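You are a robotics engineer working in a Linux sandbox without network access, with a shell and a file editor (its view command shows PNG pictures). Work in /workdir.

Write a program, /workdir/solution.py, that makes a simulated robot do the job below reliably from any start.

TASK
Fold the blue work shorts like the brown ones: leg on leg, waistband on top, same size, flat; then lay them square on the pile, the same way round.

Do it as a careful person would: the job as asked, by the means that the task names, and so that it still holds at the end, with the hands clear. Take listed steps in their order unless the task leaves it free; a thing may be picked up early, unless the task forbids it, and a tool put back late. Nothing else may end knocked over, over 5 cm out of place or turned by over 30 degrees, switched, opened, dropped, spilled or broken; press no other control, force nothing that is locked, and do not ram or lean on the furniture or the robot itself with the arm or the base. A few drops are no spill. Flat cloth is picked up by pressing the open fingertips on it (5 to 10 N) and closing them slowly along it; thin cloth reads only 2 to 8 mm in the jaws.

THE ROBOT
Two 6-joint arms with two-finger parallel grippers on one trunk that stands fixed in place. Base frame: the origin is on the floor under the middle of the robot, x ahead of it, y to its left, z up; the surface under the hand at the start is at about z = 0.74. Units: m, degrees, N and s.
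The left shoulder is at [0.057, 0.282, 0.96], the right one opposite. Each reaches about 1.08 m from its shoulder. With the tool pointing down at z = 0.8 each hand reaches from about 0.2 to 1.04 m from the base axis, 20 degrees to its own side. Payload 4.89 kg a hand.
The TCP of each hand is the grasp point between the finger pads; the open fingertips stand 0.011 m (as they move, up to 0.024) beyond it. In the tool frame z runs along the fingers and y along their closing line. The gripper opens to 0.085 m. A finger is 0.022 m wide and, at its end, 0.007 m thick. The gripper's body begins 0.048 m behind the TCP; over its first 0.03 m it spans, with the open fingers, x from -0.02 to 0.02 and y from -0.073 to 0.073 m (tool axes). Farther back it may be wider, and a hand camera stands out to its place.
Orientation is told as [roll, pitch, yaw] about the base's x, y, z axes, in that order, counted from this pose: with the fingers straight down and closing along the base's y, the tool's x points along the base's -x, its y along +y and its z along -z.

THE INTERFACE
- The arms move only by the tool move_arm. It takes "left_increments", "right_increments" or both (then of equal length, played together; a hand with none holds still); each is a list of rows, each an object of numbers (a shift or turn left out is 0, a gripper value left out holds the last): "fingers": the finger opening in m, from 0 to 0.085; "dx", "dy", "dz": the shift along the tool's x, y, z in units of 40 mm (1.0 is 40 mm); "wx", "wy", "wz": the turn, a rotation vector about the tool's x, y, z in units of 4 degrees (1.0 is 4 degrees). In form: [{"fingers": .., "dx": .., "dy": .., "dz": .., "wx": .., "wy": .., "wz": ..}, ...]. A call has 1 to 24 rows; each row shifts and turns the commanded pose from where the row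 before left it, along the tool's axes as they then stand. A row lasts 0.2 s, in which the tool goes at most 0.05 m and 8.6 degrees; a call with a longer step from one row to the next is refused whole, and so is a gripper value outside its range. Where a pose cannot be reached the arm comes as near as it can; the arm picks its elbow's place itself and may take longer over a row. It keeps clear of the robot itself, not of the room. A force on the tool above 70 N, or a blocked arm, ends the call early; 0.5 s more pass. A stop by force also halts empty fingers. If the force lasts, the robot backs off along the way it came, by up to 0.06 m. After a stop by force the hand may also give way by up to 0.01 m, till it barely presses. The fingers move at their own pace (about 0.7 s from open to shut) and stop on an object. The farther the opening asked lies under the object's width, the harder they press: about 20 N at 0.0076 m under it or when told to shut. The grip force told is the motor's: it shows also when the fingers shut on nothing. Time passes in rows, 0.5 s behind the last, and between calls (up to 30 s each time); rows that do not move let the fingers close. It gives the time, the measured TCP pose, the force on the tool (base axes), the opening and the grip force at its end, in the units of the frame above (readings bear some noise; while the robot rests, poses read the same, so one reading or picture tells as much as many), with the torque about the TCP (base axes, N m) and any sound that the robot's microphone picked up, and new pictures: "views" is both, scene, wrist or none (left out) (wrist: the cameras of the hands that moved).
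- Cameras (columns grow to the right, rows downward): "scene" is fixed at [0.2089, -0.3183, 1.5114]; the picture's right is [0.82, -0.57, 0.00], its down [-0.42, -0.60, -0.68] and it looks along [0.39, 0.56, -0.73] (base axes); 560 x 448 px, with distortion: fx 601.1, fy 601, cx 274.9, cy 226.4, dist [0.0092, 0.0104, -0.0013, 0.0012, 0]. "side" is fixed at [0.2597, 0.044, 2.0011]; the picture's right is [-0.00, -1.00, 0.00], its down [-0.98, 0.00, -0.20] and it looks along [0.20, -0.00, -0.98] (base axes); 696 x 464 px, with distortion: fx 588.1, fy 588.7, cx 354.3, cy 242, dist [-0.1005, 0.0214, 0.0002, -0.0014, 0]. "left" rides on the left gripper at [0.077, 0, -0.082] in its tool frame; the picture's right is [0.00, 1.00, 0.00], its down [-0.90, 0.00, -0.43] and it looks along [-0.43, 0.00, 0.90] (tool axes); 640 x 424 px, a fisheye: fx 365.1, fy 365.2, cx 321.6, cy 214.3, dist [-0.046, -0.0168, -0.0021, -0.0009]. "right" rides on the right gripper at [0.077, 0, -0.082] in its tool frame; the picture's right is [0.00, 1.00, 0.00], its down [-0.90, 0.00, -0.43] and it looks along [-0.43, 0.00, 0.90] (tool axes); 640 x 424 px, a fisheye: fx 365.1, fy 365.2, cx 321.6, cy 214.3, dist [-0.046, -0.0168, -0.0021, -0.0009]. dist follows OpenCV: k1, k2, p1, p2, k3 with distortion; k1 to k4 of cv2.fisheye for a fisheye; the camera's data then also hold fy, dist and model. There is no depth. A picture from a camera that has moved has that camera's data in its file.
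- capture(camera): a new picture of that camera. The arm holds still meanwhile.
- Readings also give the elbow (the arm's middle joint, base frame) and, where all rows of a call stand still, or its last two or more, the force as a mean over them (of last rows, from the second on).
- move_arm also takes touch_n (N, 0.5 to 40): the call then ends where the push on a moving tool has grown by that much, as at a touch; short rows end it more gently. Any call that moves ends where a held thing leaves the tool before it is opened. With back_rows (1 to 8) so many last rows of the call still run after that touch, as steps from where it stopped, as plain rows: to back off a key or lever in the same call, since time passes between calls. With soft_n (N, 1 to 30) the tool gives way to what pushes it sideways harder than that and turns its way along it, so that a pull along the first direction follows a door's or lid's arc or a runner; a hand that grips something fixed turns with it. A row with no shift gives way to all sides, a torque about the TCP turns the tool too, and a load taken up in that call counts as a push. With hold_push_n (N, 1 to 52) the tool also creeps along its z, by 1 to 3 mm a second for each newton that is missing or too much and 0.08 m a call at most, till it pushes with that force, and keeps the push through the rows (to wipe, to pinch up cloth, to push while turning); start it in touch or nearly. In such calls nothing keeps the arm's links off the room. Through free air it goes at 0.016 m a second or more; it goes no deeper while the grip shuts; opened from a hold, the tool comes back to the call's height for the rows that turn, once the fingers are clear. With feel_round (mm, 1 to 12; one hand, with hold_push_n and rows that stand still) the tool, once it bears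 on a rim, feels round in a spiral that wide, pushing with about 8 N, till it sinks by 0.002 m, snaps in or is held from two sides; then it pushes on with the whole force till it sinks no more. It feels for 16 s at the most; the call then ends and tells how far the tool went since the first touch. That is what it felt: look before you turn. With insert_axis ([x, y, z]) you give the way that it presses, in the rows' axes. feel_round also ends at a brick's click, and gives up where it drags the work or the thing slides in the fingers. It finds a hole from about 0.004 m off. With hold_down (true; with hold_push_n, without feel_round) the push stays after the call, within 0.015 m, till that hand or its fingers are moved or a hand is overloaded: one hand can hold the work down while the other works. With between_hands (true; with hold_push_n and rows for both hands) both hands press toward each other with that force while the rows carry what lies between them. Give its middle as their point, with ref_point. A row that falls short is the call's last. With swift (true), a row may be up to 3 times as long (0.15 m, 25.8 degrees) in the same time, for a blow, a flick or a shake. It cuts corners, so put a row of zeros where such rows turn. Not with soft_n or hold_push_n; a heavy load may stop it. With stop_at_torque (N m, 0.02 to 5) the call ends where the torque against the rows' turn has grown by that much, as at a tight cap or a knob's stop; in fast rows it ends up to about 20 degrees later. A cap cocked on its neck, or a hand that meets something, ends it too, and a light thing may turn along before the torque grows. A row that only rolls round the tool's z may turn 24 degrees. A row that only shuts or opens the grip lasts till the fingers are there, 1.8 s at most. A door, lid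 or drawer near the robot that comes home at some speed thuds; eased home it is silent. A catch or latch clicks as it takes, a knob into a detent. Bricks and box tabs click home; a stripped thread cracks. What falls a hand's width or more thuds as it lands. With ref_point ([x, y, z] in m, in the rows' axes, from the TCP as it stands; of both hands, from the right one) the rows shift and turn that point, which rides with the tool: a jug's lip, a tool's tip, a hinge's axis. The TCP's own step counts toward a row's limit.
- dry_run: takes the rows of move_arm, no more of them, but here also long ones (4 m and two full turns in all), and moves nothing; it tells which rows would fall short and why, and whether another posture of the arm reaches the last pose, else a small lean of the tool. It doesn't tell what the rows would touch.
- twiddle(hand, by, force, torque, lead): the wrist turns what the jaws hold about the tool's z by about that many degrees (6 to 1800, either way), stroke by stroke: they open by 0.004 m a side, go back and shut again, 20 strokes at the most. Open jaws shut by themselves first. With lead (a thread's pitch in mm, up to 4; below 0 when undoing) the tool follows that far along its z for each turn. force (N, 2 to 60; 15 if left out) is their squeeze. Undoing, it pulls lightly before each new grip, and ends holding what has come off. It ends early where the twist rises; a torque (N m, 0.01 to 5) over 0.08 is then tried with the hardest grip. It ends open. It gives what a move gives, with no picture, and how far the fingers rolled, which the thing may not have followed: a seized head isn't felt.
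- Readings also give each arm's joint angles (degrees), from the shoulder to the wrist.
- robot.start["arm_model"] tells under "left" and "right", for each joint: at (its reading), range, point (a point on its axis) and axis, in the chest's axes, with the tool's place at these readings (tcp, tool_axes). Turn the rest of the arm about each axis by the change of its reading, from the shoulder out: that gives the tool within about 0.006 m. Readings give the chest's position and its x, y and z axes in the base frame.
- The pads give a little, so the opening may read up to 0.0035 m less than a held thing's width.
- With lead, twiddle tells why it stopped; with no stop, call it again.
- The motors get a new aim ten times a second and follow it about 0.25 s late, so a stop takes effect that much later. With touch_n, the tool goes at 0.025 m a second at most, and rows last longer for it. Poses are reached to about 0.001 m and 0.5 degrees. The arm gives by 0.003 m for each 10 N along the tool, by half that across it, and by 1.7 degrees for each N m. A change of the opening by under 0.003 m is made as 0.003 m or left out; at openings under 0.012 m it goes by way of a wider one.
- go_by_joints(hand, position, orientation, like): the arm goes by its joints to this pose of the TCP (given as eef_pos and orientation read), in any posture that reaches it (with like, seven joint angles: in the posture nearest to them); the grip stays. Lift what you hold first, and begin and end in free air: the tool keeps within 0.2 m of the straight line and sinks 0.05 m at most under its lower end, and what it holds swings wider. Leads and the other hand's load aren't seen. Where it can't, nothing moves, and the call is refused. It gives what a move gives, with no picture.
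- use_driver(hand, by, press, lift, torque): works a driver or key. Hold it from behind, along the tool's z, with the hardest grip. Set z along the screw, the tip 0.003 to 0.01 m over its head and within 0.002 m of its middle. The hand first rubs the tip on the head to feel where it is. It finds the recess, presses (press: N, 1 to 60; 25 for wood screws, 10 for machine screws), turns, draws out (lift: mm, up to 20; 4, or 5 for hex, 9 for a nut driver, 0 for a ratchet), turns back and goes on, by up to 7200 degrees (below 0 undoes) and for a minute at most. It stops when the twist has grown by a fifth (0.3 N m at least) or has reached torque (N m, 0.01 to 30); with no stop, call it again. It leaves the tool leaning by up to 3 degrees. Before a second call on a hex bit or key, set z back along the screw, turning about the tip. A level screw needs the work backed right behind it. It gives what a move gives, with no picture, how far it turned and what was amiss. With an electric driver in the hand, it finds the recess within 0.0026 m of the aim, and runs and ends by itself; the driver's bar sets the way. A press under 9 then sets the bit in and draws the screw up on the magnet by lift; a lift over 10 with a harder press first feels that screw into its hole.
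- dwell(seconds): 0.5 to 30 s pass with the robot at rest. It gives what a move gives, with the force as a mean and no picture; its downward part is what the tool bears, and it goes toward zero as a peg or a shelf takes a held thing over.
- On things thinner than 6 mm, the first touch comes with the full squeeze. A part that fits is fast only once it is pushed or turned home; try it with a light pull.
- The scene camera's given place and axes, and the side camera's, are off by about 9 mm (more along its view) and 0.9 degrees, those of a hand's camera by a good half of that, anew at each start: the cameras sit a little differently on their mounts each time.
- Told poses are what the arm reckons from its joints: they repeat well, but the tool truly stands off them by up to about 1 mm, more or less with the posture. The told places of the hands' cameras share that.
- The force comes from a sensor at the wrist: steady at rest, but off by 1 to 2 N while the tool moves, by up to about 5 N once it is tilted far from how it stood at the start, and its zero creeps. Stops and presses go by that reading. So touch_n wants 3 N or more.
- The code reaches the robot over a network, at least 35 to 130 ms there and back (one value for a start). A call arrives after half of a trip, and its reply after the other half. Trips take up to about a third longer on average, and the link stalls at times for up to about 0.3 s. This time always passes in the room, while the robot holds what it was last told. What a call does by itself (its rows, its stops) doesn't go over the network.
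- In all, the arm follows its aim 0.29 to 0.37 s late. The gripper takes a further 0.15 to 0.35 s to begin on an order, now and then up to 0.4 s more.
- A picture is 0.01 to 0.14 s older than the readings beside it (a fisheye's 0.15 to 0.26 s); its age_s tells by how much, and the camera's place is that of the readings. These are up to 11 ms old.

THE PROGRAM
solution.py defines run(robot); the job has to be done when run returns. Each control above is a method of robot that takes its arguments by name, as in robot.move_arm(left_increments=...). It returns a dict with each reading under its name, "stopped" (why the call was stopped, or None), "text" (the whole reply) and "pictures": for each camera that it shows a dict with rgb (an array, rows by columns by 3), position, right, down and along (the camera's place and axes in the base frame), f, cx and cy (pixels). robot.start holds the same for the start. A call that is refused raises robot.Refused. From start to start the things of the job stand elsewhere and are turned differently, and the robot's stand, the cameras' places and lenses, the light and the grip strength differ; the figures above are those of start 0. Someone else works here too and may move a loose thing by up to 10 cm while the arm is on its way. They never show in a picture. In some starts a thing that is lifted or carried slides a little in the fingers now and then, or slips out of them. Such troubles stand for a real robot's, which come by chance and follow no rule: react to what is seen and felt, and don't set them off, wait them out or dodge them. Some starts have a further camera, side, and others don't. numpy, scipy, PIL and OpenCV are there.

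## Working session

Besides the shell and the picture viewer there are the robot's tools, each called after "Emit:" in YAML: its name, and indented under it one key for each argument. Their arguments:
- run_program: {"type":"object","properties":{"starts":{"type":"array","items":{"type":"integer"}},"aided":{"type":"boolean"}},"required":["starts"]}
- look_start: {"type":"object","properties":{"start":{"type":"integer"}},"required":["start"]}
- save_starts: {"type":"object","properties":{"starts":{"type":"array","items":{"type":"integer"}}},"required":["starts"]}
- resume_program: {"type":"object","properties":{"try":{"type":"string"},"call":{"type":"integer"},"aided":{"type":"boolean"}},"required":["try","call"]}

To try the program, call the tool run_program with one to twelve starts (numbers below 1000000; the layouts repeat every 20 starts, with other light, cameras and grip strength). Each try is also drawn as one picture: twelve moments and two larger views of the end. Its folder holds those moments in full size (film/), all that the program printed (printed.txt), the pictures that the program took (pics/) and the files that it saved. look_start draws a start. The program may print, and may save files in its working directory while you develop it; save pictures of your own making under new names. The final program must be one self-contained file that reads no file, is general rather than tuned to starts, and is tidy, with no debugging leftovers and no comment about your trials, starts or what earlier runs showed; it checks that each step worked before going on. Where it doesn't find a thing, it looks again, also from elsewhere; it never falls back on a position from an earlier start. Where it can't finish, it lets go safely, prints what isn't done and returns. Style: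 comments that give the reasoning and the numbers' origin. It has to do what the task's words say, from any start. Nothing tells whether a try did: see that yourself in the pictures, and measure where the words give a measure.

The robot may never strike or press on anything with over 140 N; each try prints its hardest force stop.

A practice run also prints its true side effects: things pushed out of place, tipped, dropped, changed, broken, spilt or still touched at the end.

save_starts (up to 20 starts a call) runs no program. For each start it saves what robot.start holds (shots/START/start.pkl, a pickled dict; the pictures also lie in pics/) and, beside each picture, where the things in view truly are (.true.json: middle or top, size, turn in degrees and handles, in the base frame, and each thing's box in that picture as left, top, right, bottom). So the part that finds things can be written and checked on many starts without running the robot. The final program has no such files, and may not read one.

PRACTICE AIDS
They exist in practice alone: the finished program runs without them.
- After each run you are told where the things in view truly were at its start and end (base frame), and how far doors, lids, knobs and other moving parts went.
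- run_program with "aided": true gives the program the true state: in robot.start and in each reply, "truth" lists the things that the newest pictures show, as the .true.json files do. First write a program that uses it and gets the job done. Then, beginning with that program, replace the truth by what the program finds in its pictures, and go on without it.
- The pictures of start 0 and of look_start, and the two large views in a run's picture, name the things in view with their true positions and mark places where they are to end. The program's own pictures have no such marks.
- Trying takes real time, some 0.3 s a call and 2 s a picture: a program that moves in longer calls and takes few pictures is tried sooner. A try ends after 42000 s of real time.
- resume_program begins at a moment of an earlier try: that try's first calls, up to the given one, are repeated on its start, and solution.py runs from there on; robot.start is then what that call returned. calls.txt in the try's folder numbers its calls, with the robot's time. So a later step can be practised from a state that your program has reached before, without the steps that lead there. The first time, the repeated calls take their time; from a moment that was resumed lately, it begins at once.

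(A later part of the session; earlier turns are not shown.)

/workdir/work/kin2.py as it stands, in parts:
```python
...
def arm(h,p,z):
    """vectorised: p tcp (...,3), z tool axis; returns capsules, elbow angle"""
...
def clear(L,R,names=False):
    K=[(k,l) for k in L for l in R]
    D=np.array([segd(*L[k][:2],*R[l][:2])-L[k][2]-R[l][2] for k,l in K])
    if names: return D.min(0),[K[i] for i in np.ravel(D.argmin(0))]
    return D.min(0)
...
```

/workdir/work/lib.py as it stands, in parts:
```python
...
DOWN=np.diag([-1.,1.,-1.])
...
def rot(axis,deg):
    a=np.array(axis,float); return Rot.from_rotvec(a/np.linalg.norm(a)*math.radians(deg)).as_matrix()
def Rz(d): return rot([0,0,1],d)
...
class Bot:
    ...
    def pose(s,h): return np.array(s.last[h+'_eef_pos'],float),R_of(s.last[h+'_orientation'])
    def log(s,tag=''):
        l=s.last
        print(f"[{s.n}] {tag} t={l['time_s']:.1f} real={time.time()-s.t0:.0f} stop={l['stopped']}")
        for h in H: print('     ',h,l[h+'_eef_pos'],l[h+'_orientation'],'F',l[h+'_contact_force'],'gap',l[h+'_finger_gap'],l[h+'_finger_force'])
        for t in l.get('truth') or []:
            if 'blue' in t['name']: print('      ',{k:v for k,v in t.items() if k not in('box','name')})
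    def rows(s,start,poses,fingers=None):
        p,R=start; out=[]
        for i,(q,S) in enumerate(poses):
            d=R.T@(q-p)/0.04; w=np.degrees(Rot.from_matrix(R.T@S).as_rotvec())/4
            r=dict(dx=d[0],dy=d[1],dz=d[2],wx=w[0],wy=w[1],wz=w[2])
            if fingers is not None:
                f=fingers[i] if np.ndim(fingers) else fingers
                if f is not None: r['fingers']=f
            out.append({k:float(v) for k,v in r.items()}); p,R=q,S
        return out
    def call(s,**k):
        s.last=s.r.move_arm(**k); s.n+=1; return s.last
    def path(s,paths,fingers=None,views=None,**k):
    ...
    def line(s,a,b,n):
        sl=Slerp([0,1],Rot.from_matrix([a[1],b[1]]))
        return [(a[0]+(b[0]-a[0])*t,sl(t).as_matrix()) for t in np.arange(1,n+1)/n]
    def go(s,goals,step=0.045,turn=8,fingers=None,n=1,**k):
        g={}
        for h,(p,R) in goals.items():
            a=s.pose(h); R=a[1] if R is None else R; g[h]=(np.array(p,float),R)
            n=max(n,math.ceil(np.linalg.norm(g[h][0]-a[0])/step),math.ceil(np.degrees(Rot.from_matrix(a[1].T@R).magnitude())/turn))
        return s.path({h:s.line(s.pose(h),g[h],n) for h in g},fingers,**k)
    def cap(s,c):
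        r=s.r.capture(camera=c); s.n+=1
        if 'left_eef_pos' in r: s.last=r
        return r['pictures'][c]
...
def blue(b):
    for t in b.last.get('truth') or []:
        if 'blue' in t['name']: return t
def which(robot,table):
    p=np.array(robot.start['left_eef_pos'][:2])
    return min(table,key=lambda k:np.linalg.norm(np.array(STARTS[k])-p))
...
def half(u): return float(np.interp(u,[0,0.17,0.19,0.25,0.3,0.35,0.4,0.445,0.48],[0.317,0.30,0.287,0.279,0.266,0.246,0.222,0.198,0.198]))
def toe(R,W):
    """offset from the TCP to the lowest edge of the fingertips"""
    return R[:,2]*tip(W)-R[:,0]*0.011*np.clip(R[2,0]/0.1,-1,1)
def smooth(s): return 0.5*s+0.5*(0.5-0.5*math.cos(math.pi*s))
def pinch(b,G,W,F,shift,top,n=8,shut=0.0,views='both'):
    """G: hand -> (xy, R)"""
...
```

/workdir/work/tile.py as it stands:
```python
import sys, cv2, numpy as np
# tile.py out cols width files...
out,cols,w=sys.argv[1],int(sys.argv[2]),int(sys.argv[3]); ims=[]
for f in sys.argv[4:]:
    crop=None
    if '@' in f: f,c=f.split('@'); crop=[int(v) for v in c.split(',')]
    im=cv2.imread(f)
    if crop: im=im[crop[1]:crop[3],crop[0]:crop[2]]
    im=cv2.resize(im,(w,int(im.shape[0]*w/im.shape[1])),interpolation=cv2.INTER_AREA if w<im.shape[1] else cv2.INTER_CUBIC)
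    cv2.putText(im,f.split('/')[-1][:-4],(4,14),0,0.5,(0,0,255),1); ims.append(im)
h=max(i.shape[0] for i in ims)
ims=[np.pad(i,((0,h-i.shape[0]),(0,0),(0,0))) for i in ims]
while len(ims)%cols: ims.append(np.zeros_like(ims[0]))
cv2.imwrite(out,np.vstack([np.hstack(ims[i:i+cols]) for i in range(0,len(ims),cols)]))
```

```bash
cd /workdir; R=runs/005_start2/pics; python3 work/tile.py /tmp/a.png 3 600 $R/003_left.png $R/003_scene.png $R/006_scene.png $R/008_scene.png $R/010_left.png $R/011_side.png@150,100,696,464 $R/014_scene.png $R/017_scene.png $R/026_side.png@150,100,696,464; cat runs/005_start2/printed.txt | cut -c1-400 | head -60
```

```text
2 {'hem': 'left', 'th': 20, 'tw': -5, 'xh': -15, 'xw': 0, 'W': 0.045, 'F': 7, 'W2': 0.085, 'F2': 10, 'uh': 0.035, 'uw': 0.455, 'k': 0.75}
[0] start t=0.0 real=0 stop=None
      left [0.5982, 0.2788, 1.0602] [0.0, 0.1, 0.0] F [0.0, 0.0, 0.0] gap 0.0851 0.0
      right [0.6884, -0.1907, 1.0028] [0.0, -0.1, 0.0] F [0.0, 0.0, 0.0] gap 0.0851 0.1
       {'centre': [0.488, 0.03, 0.743], 'corners': [[0.25, 0.347, 0.746], [0.25, -0.287, 0.746], [0.729, -0.165, 0.75], [0.73, 0.229, 0.746]], 'top_z': 0.757, 'own_corners': [[0.25, -0.287, 0.746], [0.25, 0.347, 0.746], [0.73, 0.229, 0.746], [0.729, -0.165, 0.75]], 'lies_open': 1.0, 'neck': [0.73, 0.03, 0.743]}
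[1] over t=2.9 real=8 stop=None
      left [0.2821, 0.3115, 0.8238] [-0.1, 20.1, 0.0] F [-0.2, 0.3, -0.3] gap 0.0451 0.0
      right [0.7125, 0.1963, 0.8216] [-0.1, -4.7, -0.2] F [-0.2, -0.9, 0.6] gap 0.0451 0.1
       {'centre': [0.488, 0.03, 0.743], 'corners': [[0.25, 0.347, 0.746], [0.25, -0.287, 0.746], [0.729, -0.165, 0.75], [0.73, 0.229, 0.746]], 'top_z': 0.757, 'own_corners': [[0.25, -0.287, 0.746], [0.25, 0.347, 0.746], [0.73, 0.229, 0.746], [0.729, -0.165, 0.75]], 'lies_open': 1.0, 'neck': [0.73, 0.03, 0.743]}
[2] low t=4.1 real=35 stop=None
      left [0.2824, 0.3121, 0.7708] [0.2, 19.9, 0.1] F [-0.3, 0.7, 0.3] gap 0.0451 0.1
      right [0.7135, 0.1967, 0.7697] [0.3, -5.2, 0.2] F [-0.7, -0.2, 0.3] gap 0.0451 0.0
       {'centre': [0.488, 0.03, 0.743], 'corners': [[0.25, 0.347, 0.745], [0.25, -0.287, 0.745], [0.729, -0.165, 0.75], [0.73, 0.229, 0.744]], 'top_z': 0.757, 'own_corners': [[0.25, -0.287, 0.745], [0.25, 0.347, 0.745], [0.73, 0.229, 0.744], [0.729, -0.165, 0.75]], 'lies_open': 1.0, 'neck': [0.73, 0.03, 0.742]}
[3] shut t=12.5 real=364 stop=None
      left [0.2814, 0.294, 0.7681] [0.2, 19.7, 0.2] F [0.6, 2.0, 7.2] gap 0.004 7.9
      right [0.7133, 0.1796, 0.7681] [0.3, -5.3, 0.3] F [-2.0, -0.2, 8.1] gap 0.0048 43.7
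       {'centre': [0.49, 0.032, 0.743], 'corners': [[0.256, 0.31, 0.75], [0.254, -0.285, 0.744], [0.732, -0.159, 0.749], [0.729, 0.191, 0.741]], 'top_z': 0.763, 'own_corners': [[0.254, -0.285, 0.744], [0.256, 0.31, 0.75], [0.729, 0.191, 0.741], [0.732, -0.159, 0.749]], 'lies_open': 0.96, 'neck': [0.731, 0.037, 0.742]}
every row is in reach
[5] end t=17.9 real=596 stop=None
      left [0.2783, -0.2278, 0.784] [-15.4, 19.0, -5.4] F [3.5, 1.4, 0.0] gap 0.004 8.1
      right [0.7126, -0.122, 0.7818] [0.2, -5.1, 0.4] F [-3.7, -0.9, 1.2] gap 0.0048 43.9
       {'centre': [0.491, -0.11, 0.747], 'corners': [[0.254, 0.001, 0.742], [0.253, -0.283, 0.742], [0.732, -0.162, 0.749], [0.733, 0.014, 0.75]], 'top_z': 0.777, 'own_corners': [[0.253, -0.283, 0.742], [0.254, -0.218, 0.756], [0.726, -0.114, 0.752], [0.732, -0.162, 0.749]], 'lies_open': 0.49, 'neck': [0.733, 0.009, 0.759]}
[7] open t=20.3 real=678 stop=None
      left [0.2785, -0.2278, 0.7839] [-15.8, 19.3, -5.5] F [0.2, -0.2, -0.5] gap 0.0504 0.1
      right [0.7135, -0.1209, 0.7817] [0.2, -5.1, 0.4] F [-0.6, -0.5, 0.6] gap 0.0499 0.0
       {'centre': [0.492, -0.111, 0.747], 'corners': [[0.254, 0.001, 0.742], [0.253, -0.283, 0.743], [0.732, -0.162, 0.749], [0.733, 0.015, 0.75]], 'top_z': 0.774, 'own_corners': [[0.253, -0.283, 0.743], [0.254, -0.218, 0.75], [0.718, -0.111, 0.772], [0.732, -0.162, 0.749]], 'lies_open': 0.49, 'neck': [0.733, 0.01, 0.759]}
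[8] up t=21.6 real=706 stop=None
      left [0.2784, -0.2465, 0.8539] [-15.8, 19.3, -5.5] F [-0.2, -0.3, -0.6] gap 0.0504 0.0
      right [0.7129, -0.1417, 0.8521] [0.2, -5.1, 0.4] F [0.3, -0.2, -0.2] gap 0.0499 0.0
       {'centre': [0.492, -0.112, 0.746], 'corners': [[0.254, 0.001, 0.742], [0.253, -0.283, 0.743], [0.732, -0.162, 0.749], [0.733, 0.015, 0.75]], 'top_z': 0.781, 'own_corners': [[0.253, -0.283, 0.743], [0.254, -0.219, 0.753], [0.721, -0.134, 0.781], [0.732, -0.162, 0.749]], 'lies_open': 0.49, 'neck': [0.733, 0.01, 0.759]}
[9] away t=24.4 real=724 stop=None
      left [0.4183, 0.1195, 1.0497] [-0.2, 0.2, 0.2] F [-0.2, 0.1, 0.1] gap 0.0504 0.1
      right [0.5484, -0.3281, 1.0494] [0.3, -0.4, -0.3] F [0.3, -0.8, -0.2] gap 0.0499 0.1
       {'centre': [0.492, -0.112, 0.746], 'corners': [[0.254, 0.001, 0.742], [0.253, -0.283, 0.743], [0.732, -0.162, 0.749], [0.733, 0.015, 0.75]], 'top_z': 0.78, 'own_corners': [[0.253, -0.283, 0.743], [0.254, -0.219, 0.753], [0.721, -0.134, 0.78], [0.732, -0.162, 0.749]], 'lies_open': 0.49, 'neck': [0.733, 0.01, 0.759]}
[11] over2 t=27.7 real=733 stop=None
      left [0.4568, -0.0206, 0.8301] [0.1, 0.3, -90.2] F [0.1, 0.7, 0.6] gap 0.0851 0.1
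      right [0.4541, -0.2226, 0.8298] [0.2, 0.3, 90.2] F [0.1, -0.4, 0.7] gap 0.0851 0.0
       {'centre': [0.492, -0.112, 0.746], 'corners': [[0.254, 0.001, 0.742], [0.253, -0.283, 0.743], [0.732, -0.162, 0.749], [0.733, 0.015, 0.75]], 'top_z': 0.78, 'own_corners': [[0.253, -0.283, 0.743], [0.254, -0.219, 0.753], [0.721, -0.134, 0.78], [0.732, -0.162, 0.749]], 'lies_open': 0.49, 'neck': [0.733, 0.01, 0.759]}
[12] low t=29.1 real=748 stop=None
      left [0.4553, -0.0208, 0.7632] [0.2, -0.1, -89.7] F [0.0, 0.4, 0.1] gap 0.0851 0.1
      right [0.455, -0.2213, 0.7636] [0.2, 0.3, 90.1] F [0.2, -0.6, 0.8] gap 0.0851 0.1
       {'centre': [0.492, -0.112, 0.746], 'corners': [[0.254, 0.001, 0.742], [0.255, -0.283, 0.743], [0.732, -0.162, 0.749], [0.733, 0.015, 0.75]], 'top_z': 0.78, 'own_corners': [[0.255, -0.283, 0.743], [0.254, -0.22, 0.756], [0.721, -0.134, 0.78], [0.732, -0.162, 0.749]], 'lies_open': 0.49, 'neck': [0.733, 0.01, 0.759]}
[13] shut t=39.2 real=1126 stop=None
      left [0.4556, -0.0213, 0.7677] [0.5, -0.2, -89.6] F [-0.7, -0.6, 9.5] gap 0.0073 26.1
      right [0.4561, -0.2209, 0.7694] [0.1, -0.2, 89.9] F [0.7, 0.4, 11.6] gap 0.0064 22.8
       {'centre': [0.489, -0.111, 0.748], 'corners': [[0.284, -0.003, 0.742], [0.297, -0.286, 0.744], [0.704, -0.154, 0.748], [0.695, 0.024, 0.757]], 'top_z': 0.791, 'own_corners': [[0.297, -0.286, 0.744], [0.295, -0.223, 0.756], [0.691, -0.142, 0.783], [0.704, -0.154, 0.748]], 'lies_open': 0.42, 'neck': [0.694, 0.018, 0.765]}
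[15] lift t=41.0 real=1175 stop=None
      left [0.4548, -0.0208, 0.8238] [0.3, 0.0, -89.6] F [-0.3, -0.2, -0.3] gap 0.0073 25.5
      right [0.4541, -0.2209, 0.8258] [0.2, 0.1, 89.9] F [-0.2, -0.2, -0.5] gap 0.0059 22.3
       {'centre': [0.485, -0.11, 0.764], 'corners': [[0.299, 0.001, 0.742], [0.306, -0.281, 0.743], [0.686, -0.158, 0.748], [0.681, 0.022, 0.753]], 'top_z': 0.844, 'own_corners': [[0.306, -0.281, 0.743], [0.302, -0.219, 0.755], [0.673, -0.145, 0.783], [0.686, -0.158, 0.748]], 'lies_open': 0.39, 'neck': [0.68, 0.016, 0.761]}
[16] lift t=43.5 real=1238 stop=None
      left [0.4543, -0.0205, 1.074] [0.3, 0.0, -89.6] F [-0.7, -0.3, -1.3] gap 0.0073 26.2
      right [0.4539, -0.2206, 1.0759] [0.2, 0.1, 89.9] F [0.1, -0.5, -1.7] gap 0.0059 22.8
       {'centre': [0.463, -0.11, 0.959], 'corners': [[0.436, -0.272, 0.872], [0.441, -0.268, 0.926], [0.527, -0.002, 0.843], [0.411, -0.003, 0.88]], 'top_z': 1.089, 'own_corners': [[0.436, -0.272, 0.872], [0.389, -0.182, 0.899], [0.53, -0.152, 0.83], [0.479, -0.162, 0.804]], 'lies_open': 0.1, 'neck': [0.524, -0.001, 0.814]}
{'name': 'folded brown shorts', 'centre': [0.437, -0.531, 0.764], 'size': [0.317, 0.278, 0.016], 'yaw': -109.0, 'tilt': 0, 'foot_top_z': [0.756, 0.772]}
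[18] over pile t=46.4 real=1300 stop=None
      left [0.57, -0.2571, 1.0742] [0.1, -0.4, -99.1] F [-0.2, -1.2, -1.0] gap 0.0073 25.7
      right [0.5421, -0.4601, 1.0745] [0.0, 0.0, 80.5] F [-0.5, 1.2, -0.6] gap 0.0059 21.9
       {'centre': [0.557, -0.347, 0.958], 'corners': [[0.469, -0.44, 0.904], [0.53, -0.5, 0.992], [0.618, -0.245, 0.837], [0.521, -0.231, 0.883]], 'top_z': 1.087, 'own_corners': [[0.516, -0.505, 0.87], [0.474, -0.413, 0.901], [0.603, -0.391, 0.823], [0.545, -0.396, 0.803]], 'lies_open': 0.08, 'neck': [0.612, -0.243, 0.808]}
[20] laid t=49.9 real=1392 stop=None
```

View /tmp/a.png

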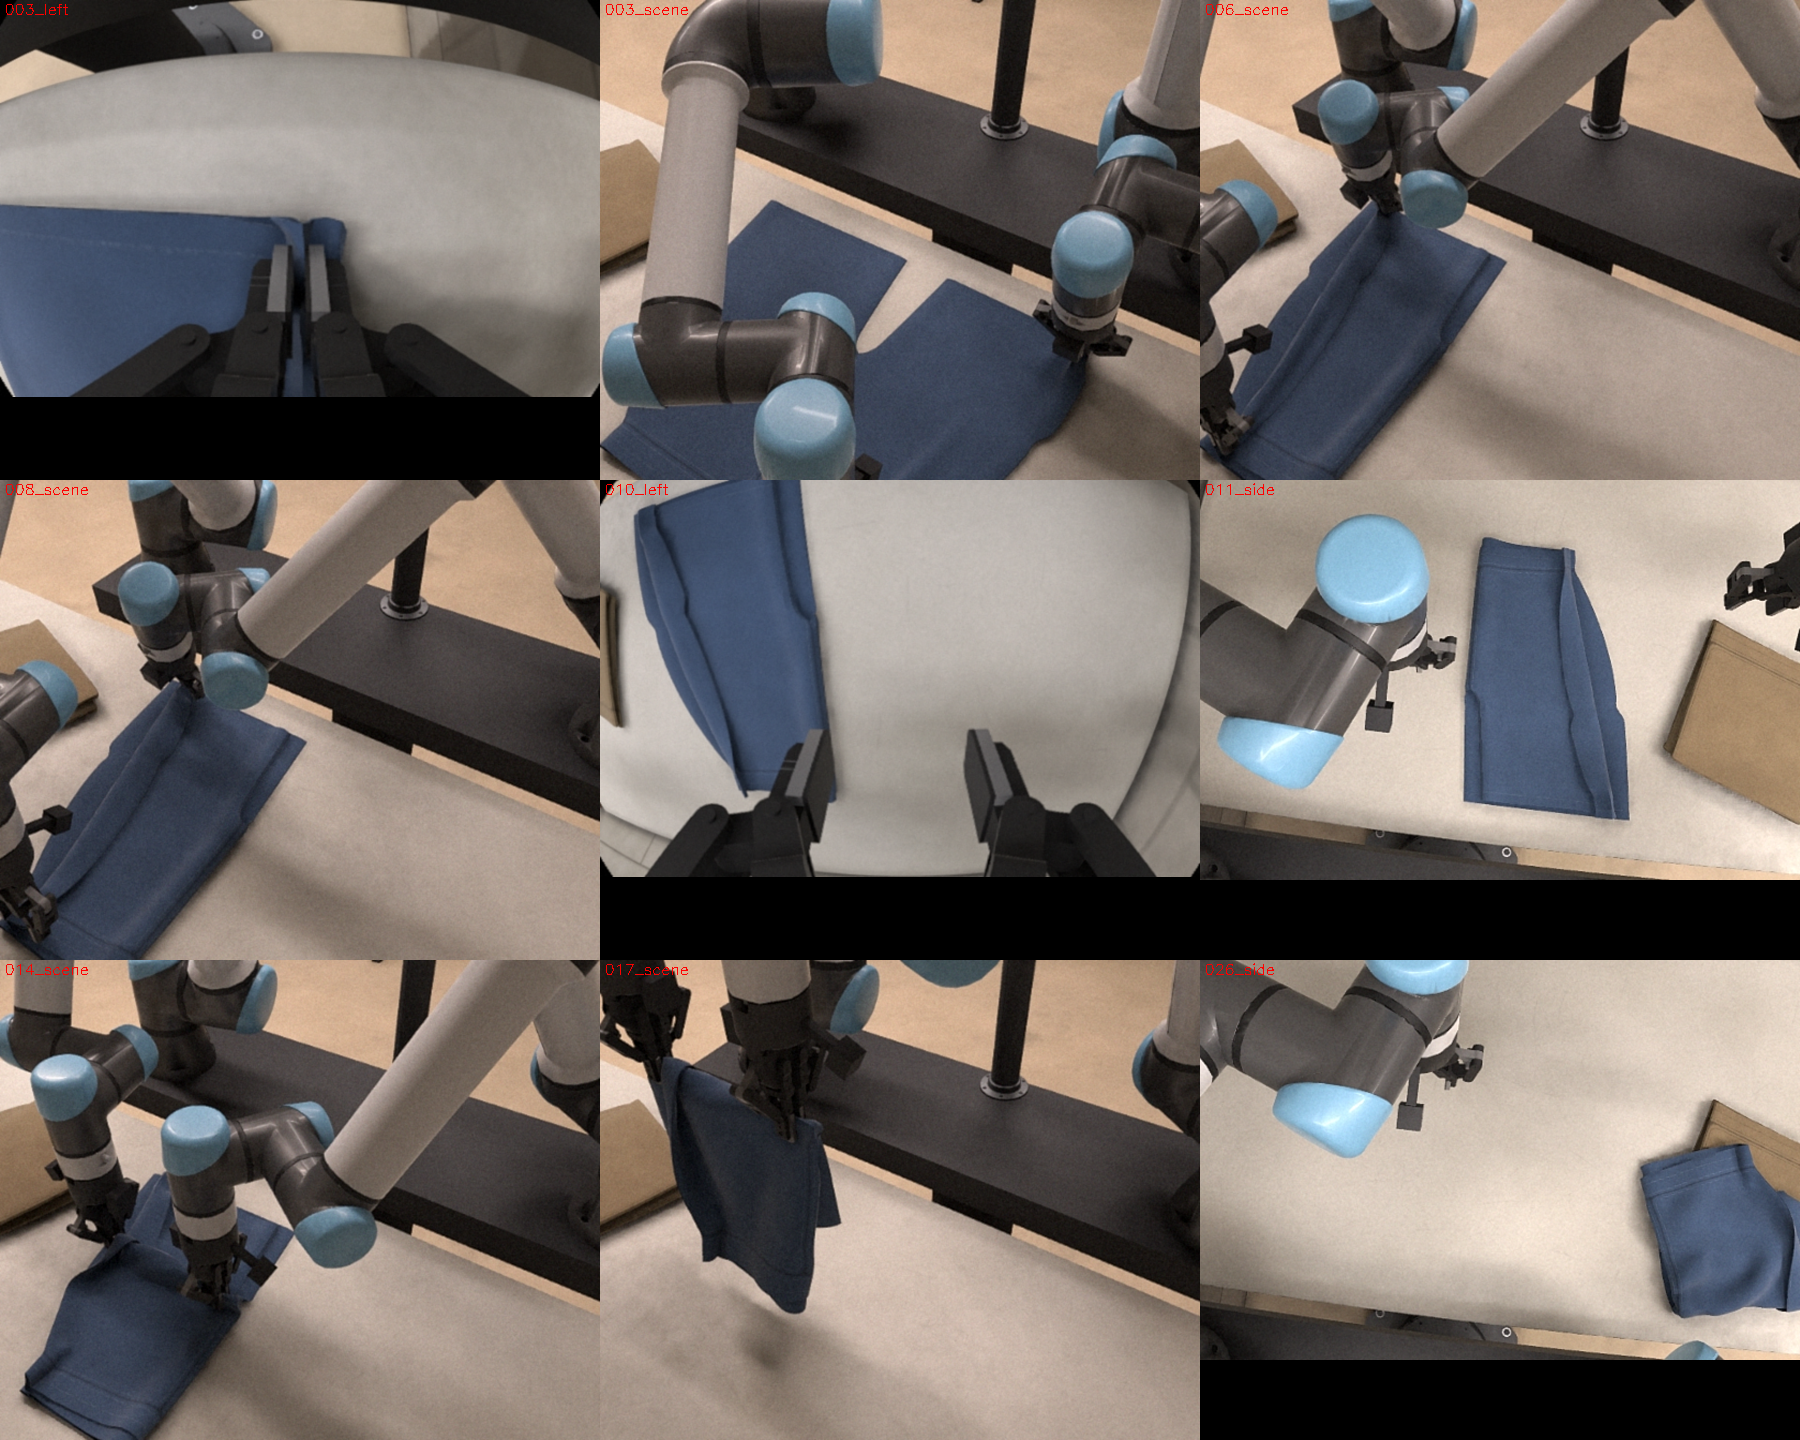

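```bash
cd /workdir; cat > work/scan4.py <<'EOF'
import sys; sys.path.insert(0,'/workdir/work')
from kin2 import *
import glob
LAY={}
for k in range(20):
    T=json.load(open(f'shots/{k}/pics/000_side.true.json'))
    T=T if isinstance(T,list) else T.get('things',T)
    bl=[t for t in T if 'blue' in t['name']][0]; br=[t for t in T if 'brown' in t['name'] and t['centre'][2]>0.76]
    LAY[k]=(bl['own_corners'][0][0],bl['neck'][1],br[0]['centre'][:2] if br else None,br[0]['yaw']+90 if br else None)
pickle.dump(LAY,open('work/lay.pkl','wb'))
def zd(yaw,phi,beta):  # beta>0: fingers to +y
    return Rz(yaw)@rot([0,1,0],-phi)@rot([1,0,0],beta)@np.array([0,0,-1.])
if __name__=='__main__':
  for bL,bR in [(-25,25),(-35,35),(-45,35)]:
    print('beta',bL,bR)
    for k,(x0,yc,c,yaw) in LAY.items():
        if c is None: continue
        out=[]
        # pinch
        tl=np.array([x0+.202,yc-0.06,.745]); tr=np.array([x0+.202,yc-0.255,.745])
        zl,zr=zd(0,0,bL),zd(0,0,bR); L,a=arm('left',tl-0.02*zl,zl); R,b=arm('right',tr-0.02*zr,zr)
        s=f'{k:2d} pinch el {a:.0f} {b:.0f} cl {clear(L,R):.2f} |'
        for ax,z in [(0.13,1.04),(0.0,0.9),(-0.125,0.79)]:
            tl=np.r_[c,0]+Rz(yaw)@[ax,0.105,z]; tr=np.r_[c,0]+Rz(yaw)@[ax,-0.09,z]
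            okl=[p for p in range(-30,91,5) if 18<arm('left',tl-0.02*zd(yaw,p,bL),zd(yaw,p,bL))[1]<152]
            okr=[p for p in range(-30,91,5) if 18<arm('right',tr-0.02*zd(yaw,p,bR),zd(yaw,p,bR))[1]<152]
            f=lambda o:f'{o[0]:3d}..{o[-1]:2d}' if o else '  none '
            s+=f' L{f(okl)} R{f(okr)} |'
        print(s)
EOF
python3 work/scan4.py
```

```text
beta -25 25
 0 pinch el 121 140 cl 0.14 | L-15..90 R-30..90 | L-30..90 R-30..90 | L-30..90 R-30..90 |
 1 pinch el 115 132 cl 0.14 | L-30..90 R-30..90 | L-30..80 R-30..90 | L-30..75 R-30..90 |
 3 pinch el 124 128 cl 0.14 | L  5..90 R-30..90 | L-30..90 R-30..90 | L-30..90 R-30.. 5 |
 6 pinch el 126 138 cl 0.14 | L-10..90 R-30..90 | L-30..90 R-30..90 | L-30..90 R-30..90 |
 8 pinch el 121 140 cl 0.14 | L  5..90 R-30..90 | L-30..90 R-30..90 | L-30..90 R-30..90 |
 9 pinch el 107 124 cl 0.14 | L -5..90 R-30..90 | L-30..90 R-30..90 | L-30..90 R-30..90 |
10 pinch el 112 123 cl 0.14 | L 25..90 R-30..90 | L-15..90 R-30..90 | L-30..90 R-30..25 |
12 pinch el 120 131 cl 0.14 | L-30..90 R-30..90 | L-30..90 R-30..90 | L-30..85 R-30..90 |
13 pinch el 115 132 cl 0.14 | L 30..90 R-30..90 | L-15..90 R-30..90 | L-30..90 R-30..90 |
14 pinch el 121 140 cl 0.14 | L-30..90 R-30..90 | L-30..80 R-30..90 | L-30..75 R-30..90 |
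15 pinch el 115 132 cl 0.14 | L 15..90 R-30..90 | L-30..90 R-30..90 | L-30..90 R-30..90 |
16 pinch el 112 123 cl 0.14 | L -5..90 R-30..90 | L-30..90 R-30..90 | L-30..90 R-30..90 |
17 pinch el 115 132 cl 0.14 | L  none  R-30..90 | L 10..90 R-30..90 | L-20..90 R-30..10 |
18 pinch el 131 135 cl 0.14 | L-20..90 R-30..90 | L-30..90 R-30..30 | L-30..90 R-30..-10 |
19 pinch el 115 132 cl 0.14 | L 15..80 R-30..90 | L-30..80 R-30..90 | L-30..70 R-30..90 |
beta -35 35
 0 pinch el 125 141 cl 0.15 | L-30..90 R-30..90 | L-30..90 R-30..90 | L-30..90 R-30..90 |
 1 pinch el 118 133 cl 0.15 | L-30..90 R-30..90 | L-30..90 R-30..90 | L-30..75 R-30..90 |
 3 pinch el 127 130 cl 0.15 | L-10..90 R-30..90 | L-30..90 R-30..90 | L-30..90 R-30..15 |
 6 pinch el 130 140 cl 0.15 | L-30..90 R-30..90 | L-30..90 R-30..90 | L-30..90 R-30..90 |
 8 pinch el 125 141 cl 0.15 | L-10..90 R-30..90 | L-30..90 R-30..90 | L-30..90 R-30..90 |
 9 pinch el 111 125 cl 0.15 | L-30..90 R-30..90 | L-30..90 R-30..90 | L-30..90 R-30..90 |
10 pinch el 116 124 cl 0.15 | L 20..90 R-30..90 | L-30..90 R-30..90 | L-30..90 R-30..90 |
12 pinch el 123 132 cl 0.15 | L-30..90 R-30..90 | L-30..90 R-30..90 | L-30..90 R-30..90 |
13 pinch el 118 133 cl 0.15 | L 20..90 R-30..90 | L-30..90 R-30..90 | L-30..90 R-30..90 |
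14 pinch el 125 141 cl 0.15 | L-30..90 R-30..90 | L-30..90 R-30..90 | L-30..75 R-30..90 |
15 pinch el 118 133 cl 0.15 | L  0..90 R-30..90 | L-30..90 R-30..90 | L-30..90 R-30..90 |
16 pinch el 116 124 cl 0.15 | L-25..90 R-30..90 | L-30..90 R-30..90 | L-30..90 R-30..90 |
17 pinch el 118 133 cl 0.15 | L  none  R-30..90 | L  5..90 R-30..90 | L-30..90 R-30..10 |
18 pinch el 134 138 cl 0.15 | L-30..90 R-30..90 | L-30..90 R-30..40 | L-30..90 R-30..-5 |
19 pinch el 118 133 cl 0.15 | L-20..90 R-30..90 | L-30..90 R-30..90 | L-30..75 R-30..90 |
beta -45 35
 0 pinch el 127 141 cl 0.16 | L-30..90 R-30..90 | L-30..90 R-30..90 | L-30..90 R-30..90 |
 1 pinch el 121 133 cl 0.16 | L-30..90 R-30..90 | L-30..90 R-30..90 | L-30..85 R-30..90 |
 3 pinch el 129 130 cl 0.16 | L-25..90 R-30..90 | L-30..90 R-30..90 | L-30..90 R-30..15 |
 6 pinch el 132 140 cl 0.16 | L-30..90 R-30..90 | L-30..90 R-30..90 | L-30..90 R-30..90 |
 8 pinch el 127 141 cl 0.16 | L-30..90 R-30..90 | L-30..90 R-30..90 | L-30..90 R-30..90 |
 9 pinch el 114 125 cl 0.16 | L-30..90 R-30..90 | L-30..90 R-30..90 | L-30..90 R-30..90 |
10 pinch el 118 124 cl 0.16 | L 10..90 R-30..90 | L-30..90 R-30..90 | L-30..90 R-30..90 |
12 pinch el 125 132 cl 0.16 | L-30..90 R-30..90 | L-30..90 R-30..90 | L-30..90 R-30..90 |
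13 pinch el 121 133 cl 0.16 | L 10..90 R-30..90 | L-30..90 R-30..90 | L-30..90 R-30..90 |
14 pinch el 127 141 cl 0.16 | L-30..90 R-30..90 | L-30..90 R-30..90 | L-30..85 R-30..90 |
15 pinch el 121 133 cl 0.16 | L-20..90 R-30..90 | L-30..90 R-30..90 | L-30..90 R-30..90 |
16 pinch el 118 124 cl 0.16 | L-30..90 R-30..90 | L-30..90 R-30..90 | L-30..90 R-30..90 |
17 pinch el 121 133 cl 0.16 | L  none  R-30..90 | L  0..90 R-30..90 | L-30..90 R-30..10 |
18 pinch el 136 138 cl 0.16 | L-30..90 R-30..90 | L-30..90 R-30..40 | L-30..90 R-30..-5 |
19 pinch el 121 133 cl 0.16 | L-30..90 R-30..90 | L-30..90 R-30..90 | L-30..85 R-30..90 |
```

```bash
cd /workdir; python3 - <<'EOF'
s=open('work/lib.py').read()
a=s.index("    def log(s,tag=''):"); b=s.index("    def rows(s")
s=s[:a]+'''    def log(s,tag='',**kw):
        l=s.last; d=dict(n=s.n,tag=tag,t=l['time_s'],real=round(time.time()-s.t0),stop=l['stopped'],blue=blue(s),**kw)
        for h in H: d[h]=dict(p=l[h+'_eef_pos'],o=l[h+'_orientation'],F=l[h+'_contact_force'],gap=l[h+'_finger_gap'],grip=l[h+'_finger_force'])
        with open('log.jsonl','a') as f: f.write(json.dumps(d,default=lambda x:np.asarray(x).tolist())+'\\n')
'''+s[b:]
open('work/lib.py','w').write(s)
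EOF
cat > work/e4.py <<'EOF'
def run(robot):
    L=dict(W=0.04,e=0.005,F=10,uh=0.05,uw=0.41,tx=0,rel='plain',zs=0.012,W2=0.085,F2=10,n2=10,k=0.65)
    V={0:dict(L),
       2:dict(L,rel='sweep',W2=0.085,F2=20),
       4:dict(L,W=0.03,W2=0.06,F2=10),
       5:dict(L,W=0.03,rel='sweep',W2=0.06,F2=20),
       7:dict(L,e=-0.004,tx=-5,W2=0.085,F2=30),
       8:dict(L,e=-0.004,tx=-5,rel='sweep',W2=0.045,F2=15),
       14:dict(L,W=0.05,e=-0.012,tx=-5,W2=0.085,F2=5),
       1:dict(L,W=0.05,e=0.007,rel='sweep',W2=0.07,F2=14,n2=16),
       13:dict(L,uw=0.455,uh=0.035,rel='sweep',zs=0.009,W2=0.07,F2=14,n2=5),
       15:dict(L,uw=0.38,uh=0.07,W2=0.07,F2=8),
       19:dict(L,W=0.025,e=0.003,W2=0.085,F2=14),
       17:dict(L,W=0.035,e=0.0,tx=-4,uw=0.43,zs=0.015,W2=0.07,F2=20)}
    k=which(robot,V); v=V[k]
    b=Bot(robot); b.log('start',v=v,k=k)
    t=blue(b); x0=t['own_corners'][0][0]; yc=t['neck'][1]; W=v['W']
    brown=lambda:[t for t in b.last.get('truth') or [] if 'brown' in t['name'] and t['centre'][2]>0.76]
    pile=brown()
    U={'left':v['uh'],'right':v['uw']}; TY={'left':24,'right':-10} if x0<0.27 else {'left':20,'right':-15}
    G={h:(np.array([x0+U[h],yc+half(U[h])-v['e']-W/2]),rot([1,0,0],v['tx'])@rot([0,1,0],TY[h])@DOWN) for h in H}
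    b.go({h:(np.r_[G[h][0],0.80]-toe(G[h][1],W),G[h][1]) for h in H},fingers={h:W for h in H}); b.log('over')
    pinch(b,G,W,v['F'],[0,-(W-0.008)/2],0.744,n=6,views='wrist')
    N=22; paths={}
    for h in H:
        p,R0=b.pose(h); P=p+toe(R0,0); Lh=P[1]-yc; pts=[]; loc=R0.T@toe(R0,0)
        for i in range(1,N+1):
            s=smooth(i/N); c=1-2*s; z=v['k']*Lh*(1-abs(c)**1.3)**(1/1.3)
            pts.append((np.array([P[0],yc+Lh*c,0.744+z+0.016*s])-R0@loc,R0))
        paths[h]=pts
    b.path(paths,views='both'); b.log('end')
    if v['rel']=='plain':
        rows=[{'fingers':0.02},{'fingers':0.03}]
        b.call(left_increments=rows,right_increments=rows)
    else:
        g={}
        for h in H:
            p,R=b.pose(h); q=p+[0,-0.012,0]; q[2]=0.74+v['zs']-toe(R,0.03)[2]
            e=q.copy(); e[1]=yc-half(U[h])-0.02-toe(R,0.03)[1]
            g[h]=[(p,R),(q,R),(q,R)]+b.line((q,R),(e,R),6)
        b.path(g,fingers={h:0.03 for h in H})
    b.go({h:(b.pose(h)[0]+[0,-0.005,0.07],None) for h in H},step=0.025,views='both'); b.log('up'); b.cap('side')
    def stroke(Us,TYs):
        Rs={h:rot([0,1,0],TYs[h])@DOWN for h in Us}
        at=lambda h,dv,z:(np.array([x0+Us[h],yc-half(Us[h])+dv,z])-toe(Rs[h],0),Rs[h])
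        b.go({h:at(h,0.11,0.82) for h in Us},fingers={h:0.0 for h in Us},n=4)
        b.path({h:b.line(b.pose(h),at(h,0.11,0.74+v['zs']),3)+b.line(at(h,0.11,0.74+v['zs']),at(h,-0.01,0.74+v['zs']),7) for h in Us}); b.log('stroked')
        b.go({h:at(h,-0.01,0.84) for h in Us},step=0.035,views='both'); b.log('after stroke')
    oc=np.array(blue(b)['own_corners'])
    if abs(oc[0][1]-oc[1][1])>0.025 or abs(oc[2][1]-oc[3][1])>0.025: stroke({'left':0.04,'right':0.44},TY)
    b.go({'left':([0.40,0.15,0.98],DOWN)},views='wrist'); b.cap('side'); b.log('mid')
    stroke({'right':0.24},{'right':0})
    b.go({'left':([0.42,0.12,1.05],DOWN),'right':([0.55,-0.33,1.05],DOWN)},views='both'); b.log('away'); b.cap('side')
    pile=pile or brown()
    t=blue(b); oc=np.array(t['own_corners']); xw=t['neck'][0]; yr=oc[0][1]; yc2=yr+0.317
    RL,RR=rot([1,0,0],-28)@Rz(-90)@DOWN,rot([1,0,0],28)@Rz(90)@DOWN; W2=v['W2']; xf=xw-0.282
    VV={'left':0.05,'right':0.255}
    G={'left':(np.array([xf,yc2-VV['left']]),RL),'right':(np.array([xf,yc2-VV['right']]),RR)}
    b.go({h:(np.r_[G[h][0],0.81]-toe(G[h][1],W2),G[h][1]) for h in H},fingers={h:W2 for h in H}); b.log('over2')
    pinch(b,G,W2,v['F2'],[0,0],0.752,n=v['n2'])
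    b.go({h:(b.pose(h)[0]+[0,0,0.31],None) for h in H},step=0.03,views='both'); b.log('lift'); b.cap('side')
    if min(b.last[h+'_finger_gap'] for h in H)<0.002: return
    c=np.array(pile[0]['centre']); Q=Rz(pile[0]['yaw']+90)
    def at(a,z,phi):
        g={}
        for h in H:
            R=Q@rot([0,1,0],-phi)@G[h][1]
            g[h]=(c*[1,1,0]+Q@[a,0.1585+0.008-VV[h],z]-R[:,2]*0.024,R)
        return g
    a0=0.10 if k==17 else 0.16
    b.go(at(a0,1.07,45),step=0.035,turn=4,views='both'); b.log('over pile',pile=pile[0]); b.cap('side')
    b.go(at(a0,1.03,45),step=0.02)
    b.go(at(-0.139+0.01,0.772+0.022,30),step=0.025,views='both'); b.log('laid'); b.cap('side')
    rows=[{'fingers':0.02},{'fingers':0.03},{'fingers':0.04}]
    b.call(left_increments=rows,right_increments=rows,views='wrist'); b.log('open')
    b.go({h:(b.pose(h)[0]-b.pose(h)[1][:,2]*0.08,None) for h in H},step=0.02); b.log('up2')
    b.go({'left':([0.5,0.1,1.05],DOWN),'right':(c*[1,1,0]+[0.05,0,1.08],DOWN)},views='both'); b.log('done'); b.cap('side')
EOF
cat work/lib.py work/e4.py > solution.py; python3 -c "import ast;ast.parse(open('/workdir/solution.py').read())"
cat > work/sum.py <<'EOF'
import sys,json,glob,numpy as np
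np.set_printoptions(precision=3,suppress=True,linewidth=200)
tags=sys.argv[1].split(',')
for d in sys.argv[2:]:
    f=glob.glob(d+'/**/log.jsonl',recursive=True)
    if not f: print(d,'no log'); continue
    L=[json.loads(l) for l in open(f[0])]
    print(d.split('/')[-1],' '.join(f'{k}={x}' for k,x in L[0].get('v',{}).items()) if 'v' in tags else '')
    for l in L:
        if l['tag'] in tags or l['stop']:
            s=f"  [{l['n']}] {l['tag']:12s} gap {l['left']['gap']*1000:.1f} {l['right']['gap']*1000:.1f} Fz {l['left']['F'][2]:.0f} {l['right']['F'][2]:.0f}"
            if l.get('blue'):
                oc=np.array(l['blue']['own_corners']); s+=f" hemd {np.round((oc[1]-oc[0])*1000).astype(int)} waistd {np.round((oc[2]-oc[3])*1000).astype(int)} rhem {oc[0][:2]} neck {np.array(l['blue']['neck'])} top {l['blue']['top_z']}"
            print(s,l['stop'] or '')
EOF
```

```text
(no output)
```

Emit:
run_program:
  starts: [0,2,4,5,7,8,14,1,13,15,19,17]
  aided: true

```text
start 0: the program ran to its end; ended at 73 s after 31 calls; force stops 0; side effects: none; picture: runs/006_start0/film.png
truly, at the start (base frame, m): blue work shorts middle [0.488, 0.03, 0.743], its own corners (two of the hem, then the upper outer ends) [[0.25, -0.287, 0.746], [0.25, 0.347, 0.746], [0.73, 0.229, 0.746], [0.729, -0.165, 0.75]], the middle of its top edge [0.73, 0.03, 0.743], 100% lying open; folded brown shorts middle [0.454, -0.467, 0.764], turned -83.0 degrees
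truly, at the end (base frame, m): blue work shorts middle [0.493, -0.423, 0.785], its own corners (two of the hem, then the upper outer ends) [[0.555, -0.573, 0.773], [0.512, -0.582, 0.773], [0.636, -0.477, 0.749], [0.609, -0.462, 0.742]], the middle of its top edge [0.618, -0.286, 0.749], 26% lying open; folded brown shorts middle [0.454, -0.467, 0.764], turned -83.0 degrees; folded brown shorts middle [0.459, -0.46, 0.748], turned -85.0 degrees

start 2: the program ran to its end; ended at 61 s after 28 calls; force stops 0; side effects: none; picture: runs/006_start2/film.png
truly, at the start (base frame, m): blue work shorts middle [0.488, 0.03, 0.743], its own corners (two of the hem, then the upper outer ends) [[0.25, -0.287, 0.746], [0.25, 0.347, 0.746], [0.73, 0.229, 0.746], [0.729, -0.165, 0.75]], the middle of its top edge [0.73, 0.03, 0.743], 100% lying open
truly, at the end (base frame, m): blue work shorts middle [0.439, -0.506, 0.781], its own corners (two of the hem, then the upper outer ends) [[0.452, -0.672, 0.778], [0.428, -0.681, 0.774], [0.575, -0.621, 0.788], [0.585, -0.599, 0.761]], the middle of its top edge [0.64, -0.443, 0.79], 34% lying open; folded brown shorts middle [0.437, -0.531, 0.764], turned -109.0 degrees; folded brown shorts middle [0.445, -0.527, 0.748], turned -112.0 degrees

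start 4: the program ran to its end; ended at 61 s after 28 calls; force stops 0; side effects: none; picture: runs/006_start4/film.png
truly, at the start (base frame, m): blue work shorts middle [0.488, 0.03, 0.743], its own corners (two of the hem, then the upper outer ends) [[0.25, -0.287, 0.746], [0.25, 0.347, 0.746], [0.73, 0.229, 0.746], [0.729, -0.165, 0.75]], the middle of its top edge [0.73, 0.03, 0.743], 100% lying open
truly, at the end (base frame, m): blue work shorts middle [0.487, -0.507, 0.783], its own corners (two of the hem, then the upper outer ends) [[0.465, -0.662, 0.747], [0.424, -0.666, 0.773], [0.567, -0.596, 0.749], [0.558, -0.578, 0.742]], the middle of its top edge [0.607, -0.409, 0.748], 21% lying open; folded brown shorts middle [0.394, -0.526, 0.764], turned -96.0 degrees; folded brown shorts middle [0.4, -0.521, 0.748], turned -99.0 degrees

start 5: the program ran to its end; ended at 60 s after 28 calls; force stops 0; side effects: none; picture: runs/006_start5/film.png
truly, at the start (base frame, m): blue work shorts middle [0.488, 0.03, 0.743], its own corners (two of the hem, then the upper outer ends) [[0.25, -0.287, 0.746], [0.25, 0.347, 0.746], [0.73, 0.229, 0.746], [0.729, -0.165, 0.75]], the middle of its top edge [0.73, 0.03, 0.743], 100% lying open
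truly, at the end (base frame, m): blue work shorts middle [0.489, -0.115, 0.746], its own corners (two of the hem, then the upper outer ends) [[0.265, -0.286, 0.743], [0.268, -0.278, 0.771], [0.707, -0.177, 0.766], [0.721, -0.163, 0.747]], the middle of its top edge [0.717, 0.012, 0.759], 48% lying open; folded brown shorts middle [0.434, -0.5, 0.764], turned -95.0 degrees; folded brown shorts middle [0.44, -0.494, 0.748], turned -98.0 degrees

start 7: the program ran to its end; ended at 80 s after 22 calls; force stops 0; side effects: none; picture: runs/006_start7/film.png
truly, at the start (base frame, m): blue work shorts middle [0.488, 0.03, 0.743], its own corners (two of the hem, then the upper outer ends) [[0.25, -0.287, 0.746], [0.25, 0.347, 0.746], [0.73, 0.229, 0.746], [0.729, -0.165, 0.75]], the middle of its top edge [0.73, 0.03, 0.743], 100% lying open
truly, at the end (base frame, m): blue work shorts middle [0.482, -0.11, 0.749], its own corners (two of the hem, then the upper outer ends) [[0.28, -0.285, 0.742], [0.3, -0.26, 0.765], [0.688, -0.161, 0.762], [0.693, -0.167, 0.748]], the middle of its top edge [0.686, 0.021, 0.752], 43% lying open; folded brown shorts middle [0.437, -0.511, 0.748], turned -82.0 degrees; folded brown shorts middle [0.432, -0.518, 0.764], turned -79.0 degrees

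start 8: the program ran to its end; ended at 66 s after 28 calls; force stops 0; side effects: none; picture: runs/006_start8/film.png
truly, at the start (base frame, m): blue work shorts middle [0.488, 0.03, 0.743], its own corners (two of the hem, then the upper outer ends) [[0.25, -0.287, 0.746], [0.25, 0.347, 0.746], [0.73, 0.229, 0.746], [0.729, -0.165, 0.75]], the middle of its top edge [0.73, 0.03, 0.743], 100% lying open; folded brown shorts middle [0.476, -0.487, 0.764], turned -87.0 degrees; folded brown shorts middle [0.481, -0.481, 0.748], turned -90.0 degrees
truly, at the end (base frame, m): blue work shorts middle [0.581, -0.372, 0.779], its own corners (two of the hem, then the upper outer ends) [[0.636, -0.431, 0.741], [0.617, -0.438, 0.754], [0.711, -0.411, 0.774], [0.663, -0.343, 0.741]], the middle of its top edge [0.706, -0.363, 0.772], 25% lying open; folded brown shorts middle [0.476, -0.487, 0.764], turned -87.0 degrees; folded brown shorts middle [0.481, -0.481, 0.748], turned -90.0 degrees

start 14: the program ran to its end; ended at 70 s after 31 calls; force stops 0; side effects: none; picture: runs/006_start14/film.png
truly, at the start (base frame, m): blue work shorts middle [0.488, 0.03, 0.743], its own corners (two of the hem, then the upper outer ends) [[0.25, -0.287, 0.746], [0.25, 0.347, 0.746], [0.729, 0.229, 0.746], [0.729, -0.165, 0.75]], the middle of its top edge [0.73, 0.03, 0.743], 100% lying open; folded brown shorts middle [0.454, -0.526, 0.764], turned -69.0 degrees; folded brown shorts middle [0.457, -0.519, 0.748], turned -72.0 degrees
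truly, at the end (base frame, m): blue work shorts middle [0.583, -0.413, 0.772], its own corners (two of the hem, then the upper outer ends) [[0.455, -0.19, 0.742], [0.661, -0.641, 0.751], [0.729, -0.506, 0.744], [0.626, -0.284, 0.742]], the middle of its top edge [0.627, -0.361, 0.741], 30% lying open; folded brown shorts middle [0.454, -0.526, 0.764], turned -69.0 degrees; folded brown shorts middle [0.457, -0.519, 0.748], turned -72.0 degrees

start 1: the program ran to its end; ended at 69 s after 31 calls; force stops 0; side effects: none; picture: runs/006_start1/film.png
truly, at the start (base frame, m): blue work shorts middle [0.538, 0.03, 0.743], its own corners (two of the hem, then the upper outer ends) [[0.3, -0.287, 0.746], [0.3, 0.347, 0.746], [0.779, 0.229, 0.746], [0.779, -0.165, 0.75]], the middle of its top edge [0.78, 0.03, 0.743], 100% lying open; folded brown shorts middle [0.463, -0.52, 0.764], turned -69.0 degrees; folded brown shorts middle [0.466, -0.512, 0.748], turned -72.0 degrees
truly, at the end (base frame, m): blue work shorts middle [0.635, -0.372, 0.764], its own corners (two of the hem, then the upper outer ends) [[0.623, -0.533, 0.741], [0.612, -0.542, 0.751], [0.658, -0.407, 0.741], [0.61, -0.433, 0.743]], the middle of its top edge [0.562, -0.263, 0.745], 21% lying open; folded brown shorts middle [0.463, -0.52, 0.764], turned -69.0 degrees; folded brown shorts middle [0.466, -0.512, 0.748], turned -72.0 degrees

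start 13: the program ran to its end; ended at 63 s after 28 calls; force stops 0; side effects: none; picture: runs/006_start13/film.png
truly, at the start (base frame, m): blue work shorts middle [0.538, 0.03, 0.743], its own corners (two of the hem, then the upper outer ends) [[0.3, -0.287, 0.746], [0.3, 0.347, 0.746], [0.78, 0.229, 0.746], [0.779, -0.165, 0.75]], the middle of its top edge [0.78, 0.03, 0.743], 100% lying open; folded brown shorts middle [0.509, -0.503, 0.764], turned -97.0 degrees; folded brown shorts middle [0.515, -0.498, 0.748], turned -99.0 degrees
truly, at the end (base frame, m): blue work shorts middle [0.485, -0.489, 0.78], its own corners (two of the hem, then the upper outer ends) [[0.552, -0.657, 0.778], [0.535, -0.666, 0.773], [0.629, -0.565, 0.802], [0.637, -0.555, 0.779]], the middle of its top edge [0.655, -0.385, 0.793], 32% lying open; folded brown shorts middle [0.509, -0.503, 0.764], turned -97.0 degrees; folded brown shorts middle [0.515, -0.498, 0.748], turned -99.0 degrees

start 15: the program ran to its end; ended at 50 s after 22 calls; force stops 0; side effects: shorts is still touched; picture: runs/006_start15/film.png
truly, at the start (base frame, m): blue work shorts middle [0.538, 0.03, 0.743], its own corners (two of the hem, then the upper outer ends) [[0.3, -0.287, 0.746], [0.3, 0.347, 0.746], [0.78, 0.229, 0.746], [0.779, -0.165, 0.75]], the middle of its top edge [0.78, 0.03, 0.743], 100% lying open; folded brown shorts middle [0.508, -0.5, 0.764], turned -86.0 degrees; folded brown shorts middle [0.513, -0.493, 0.748], turned -89.0 degrees
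truly, at the end (base frame, m): blue work shorts middle [0.505, -0.079, 0.944], its own corners (two of the hem, then the upper outer ends) [[0.436, -0.217, 0.858], [0.466, -0.043, 0.865], [0.578, -0.129, 0.812], [0.53, -0.159, 0.785]], the middle of its top edge [0.519, 0.023, 0.789], 12% lying open; folded brown shorts middle [0.508, -0.5, 0.764], turned -86.0 degrees; folded brown shorts middle [0.513, -0.493, 0.748], turned -89.0 degrees

start 19: the program ran to its end; ended at 62 s after 28 calls; force stops 0; side effects: none; picture: runs/006_start19/film.png
truly, at the start (base frame, m): blue work shorts middle [0.538, 0.03, 0.743], its own corners (two of the hem, then the upper outer ends) [[0.3, -0.287, 0.746], [0.3, 0.347, 0.746], [0.78, 0.229, 0.746], [0.779, -0.165, 0.75]], the middle of its top edge [0.78, 0.03, 0.743], 100% lying open; folded brown shorts middle [0.531, -0.528, 0.764], turned -72.0 degrees; folded brown shorts middle [0.534, -0.521, 0.748], turned -74.0 degrees
truly, at the end (base frame, m): blue work shorts middle [0.582, -0.479, 0.788], its own corners (two of the hem, then the upper outer ends) [[0.636, -0.637, 0.773], [0.594, -0.627, 0.773], [0.718, -0.499, 0.756], [0.685, -0.498, 0.741]], the middle of its top edge [0.657, -0.327, 0.753], 22% lying open; folded brown shorts middle [0.531, -0.528, 0.764], turned -72.0 degrees; folded brown shorts middle [0.534, -0.521, 0.748], turned -74.0 degrees

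start 17: the program ran to its end; ended at 62 s after 28 calls; force stops 0; side effects: none; picture: runs/006_start17/film.png
truly, at the start (base frame, m): blue work shorts middle [0.538, 0.03, 0.743], its own corners (two of the hem, then the upper outer ends) [[0.3, -0.287, 0.746], [0.3, 0.347, 0.746], [0.78, 0.229, 0.746], [0.779, -0.165, 0.75]], the middle of its top edge [0.78, 0.03, 0.743], 100% lying open; folded brown shorts middle [0.557, -0.496, 0.764], turned -116.0 degrees; folded brown shorts middle [0.565, -0.492, 0.748], turned -118.0 degrees
truly, at the end (base frame, m): blue work shorts middle [0.543, -0.448, 0.782], its own corners (two of the hem, then the upper outer ends) [[0.534, -0.631, 0.778], [0.514, -0.608, 0.773], [0.677, -0.561, 0.797], [0.654, -0.562, 0.778]], the middle of its top edge [0.752, -0.404, 0.783], 32% lying open; folded brown shorts middle [0.557, -0.496, 0.764], turned -116.0 degrees; folded brown shorts middle [0.565, -0.492, 0.748], turned -118.0 degrees
```

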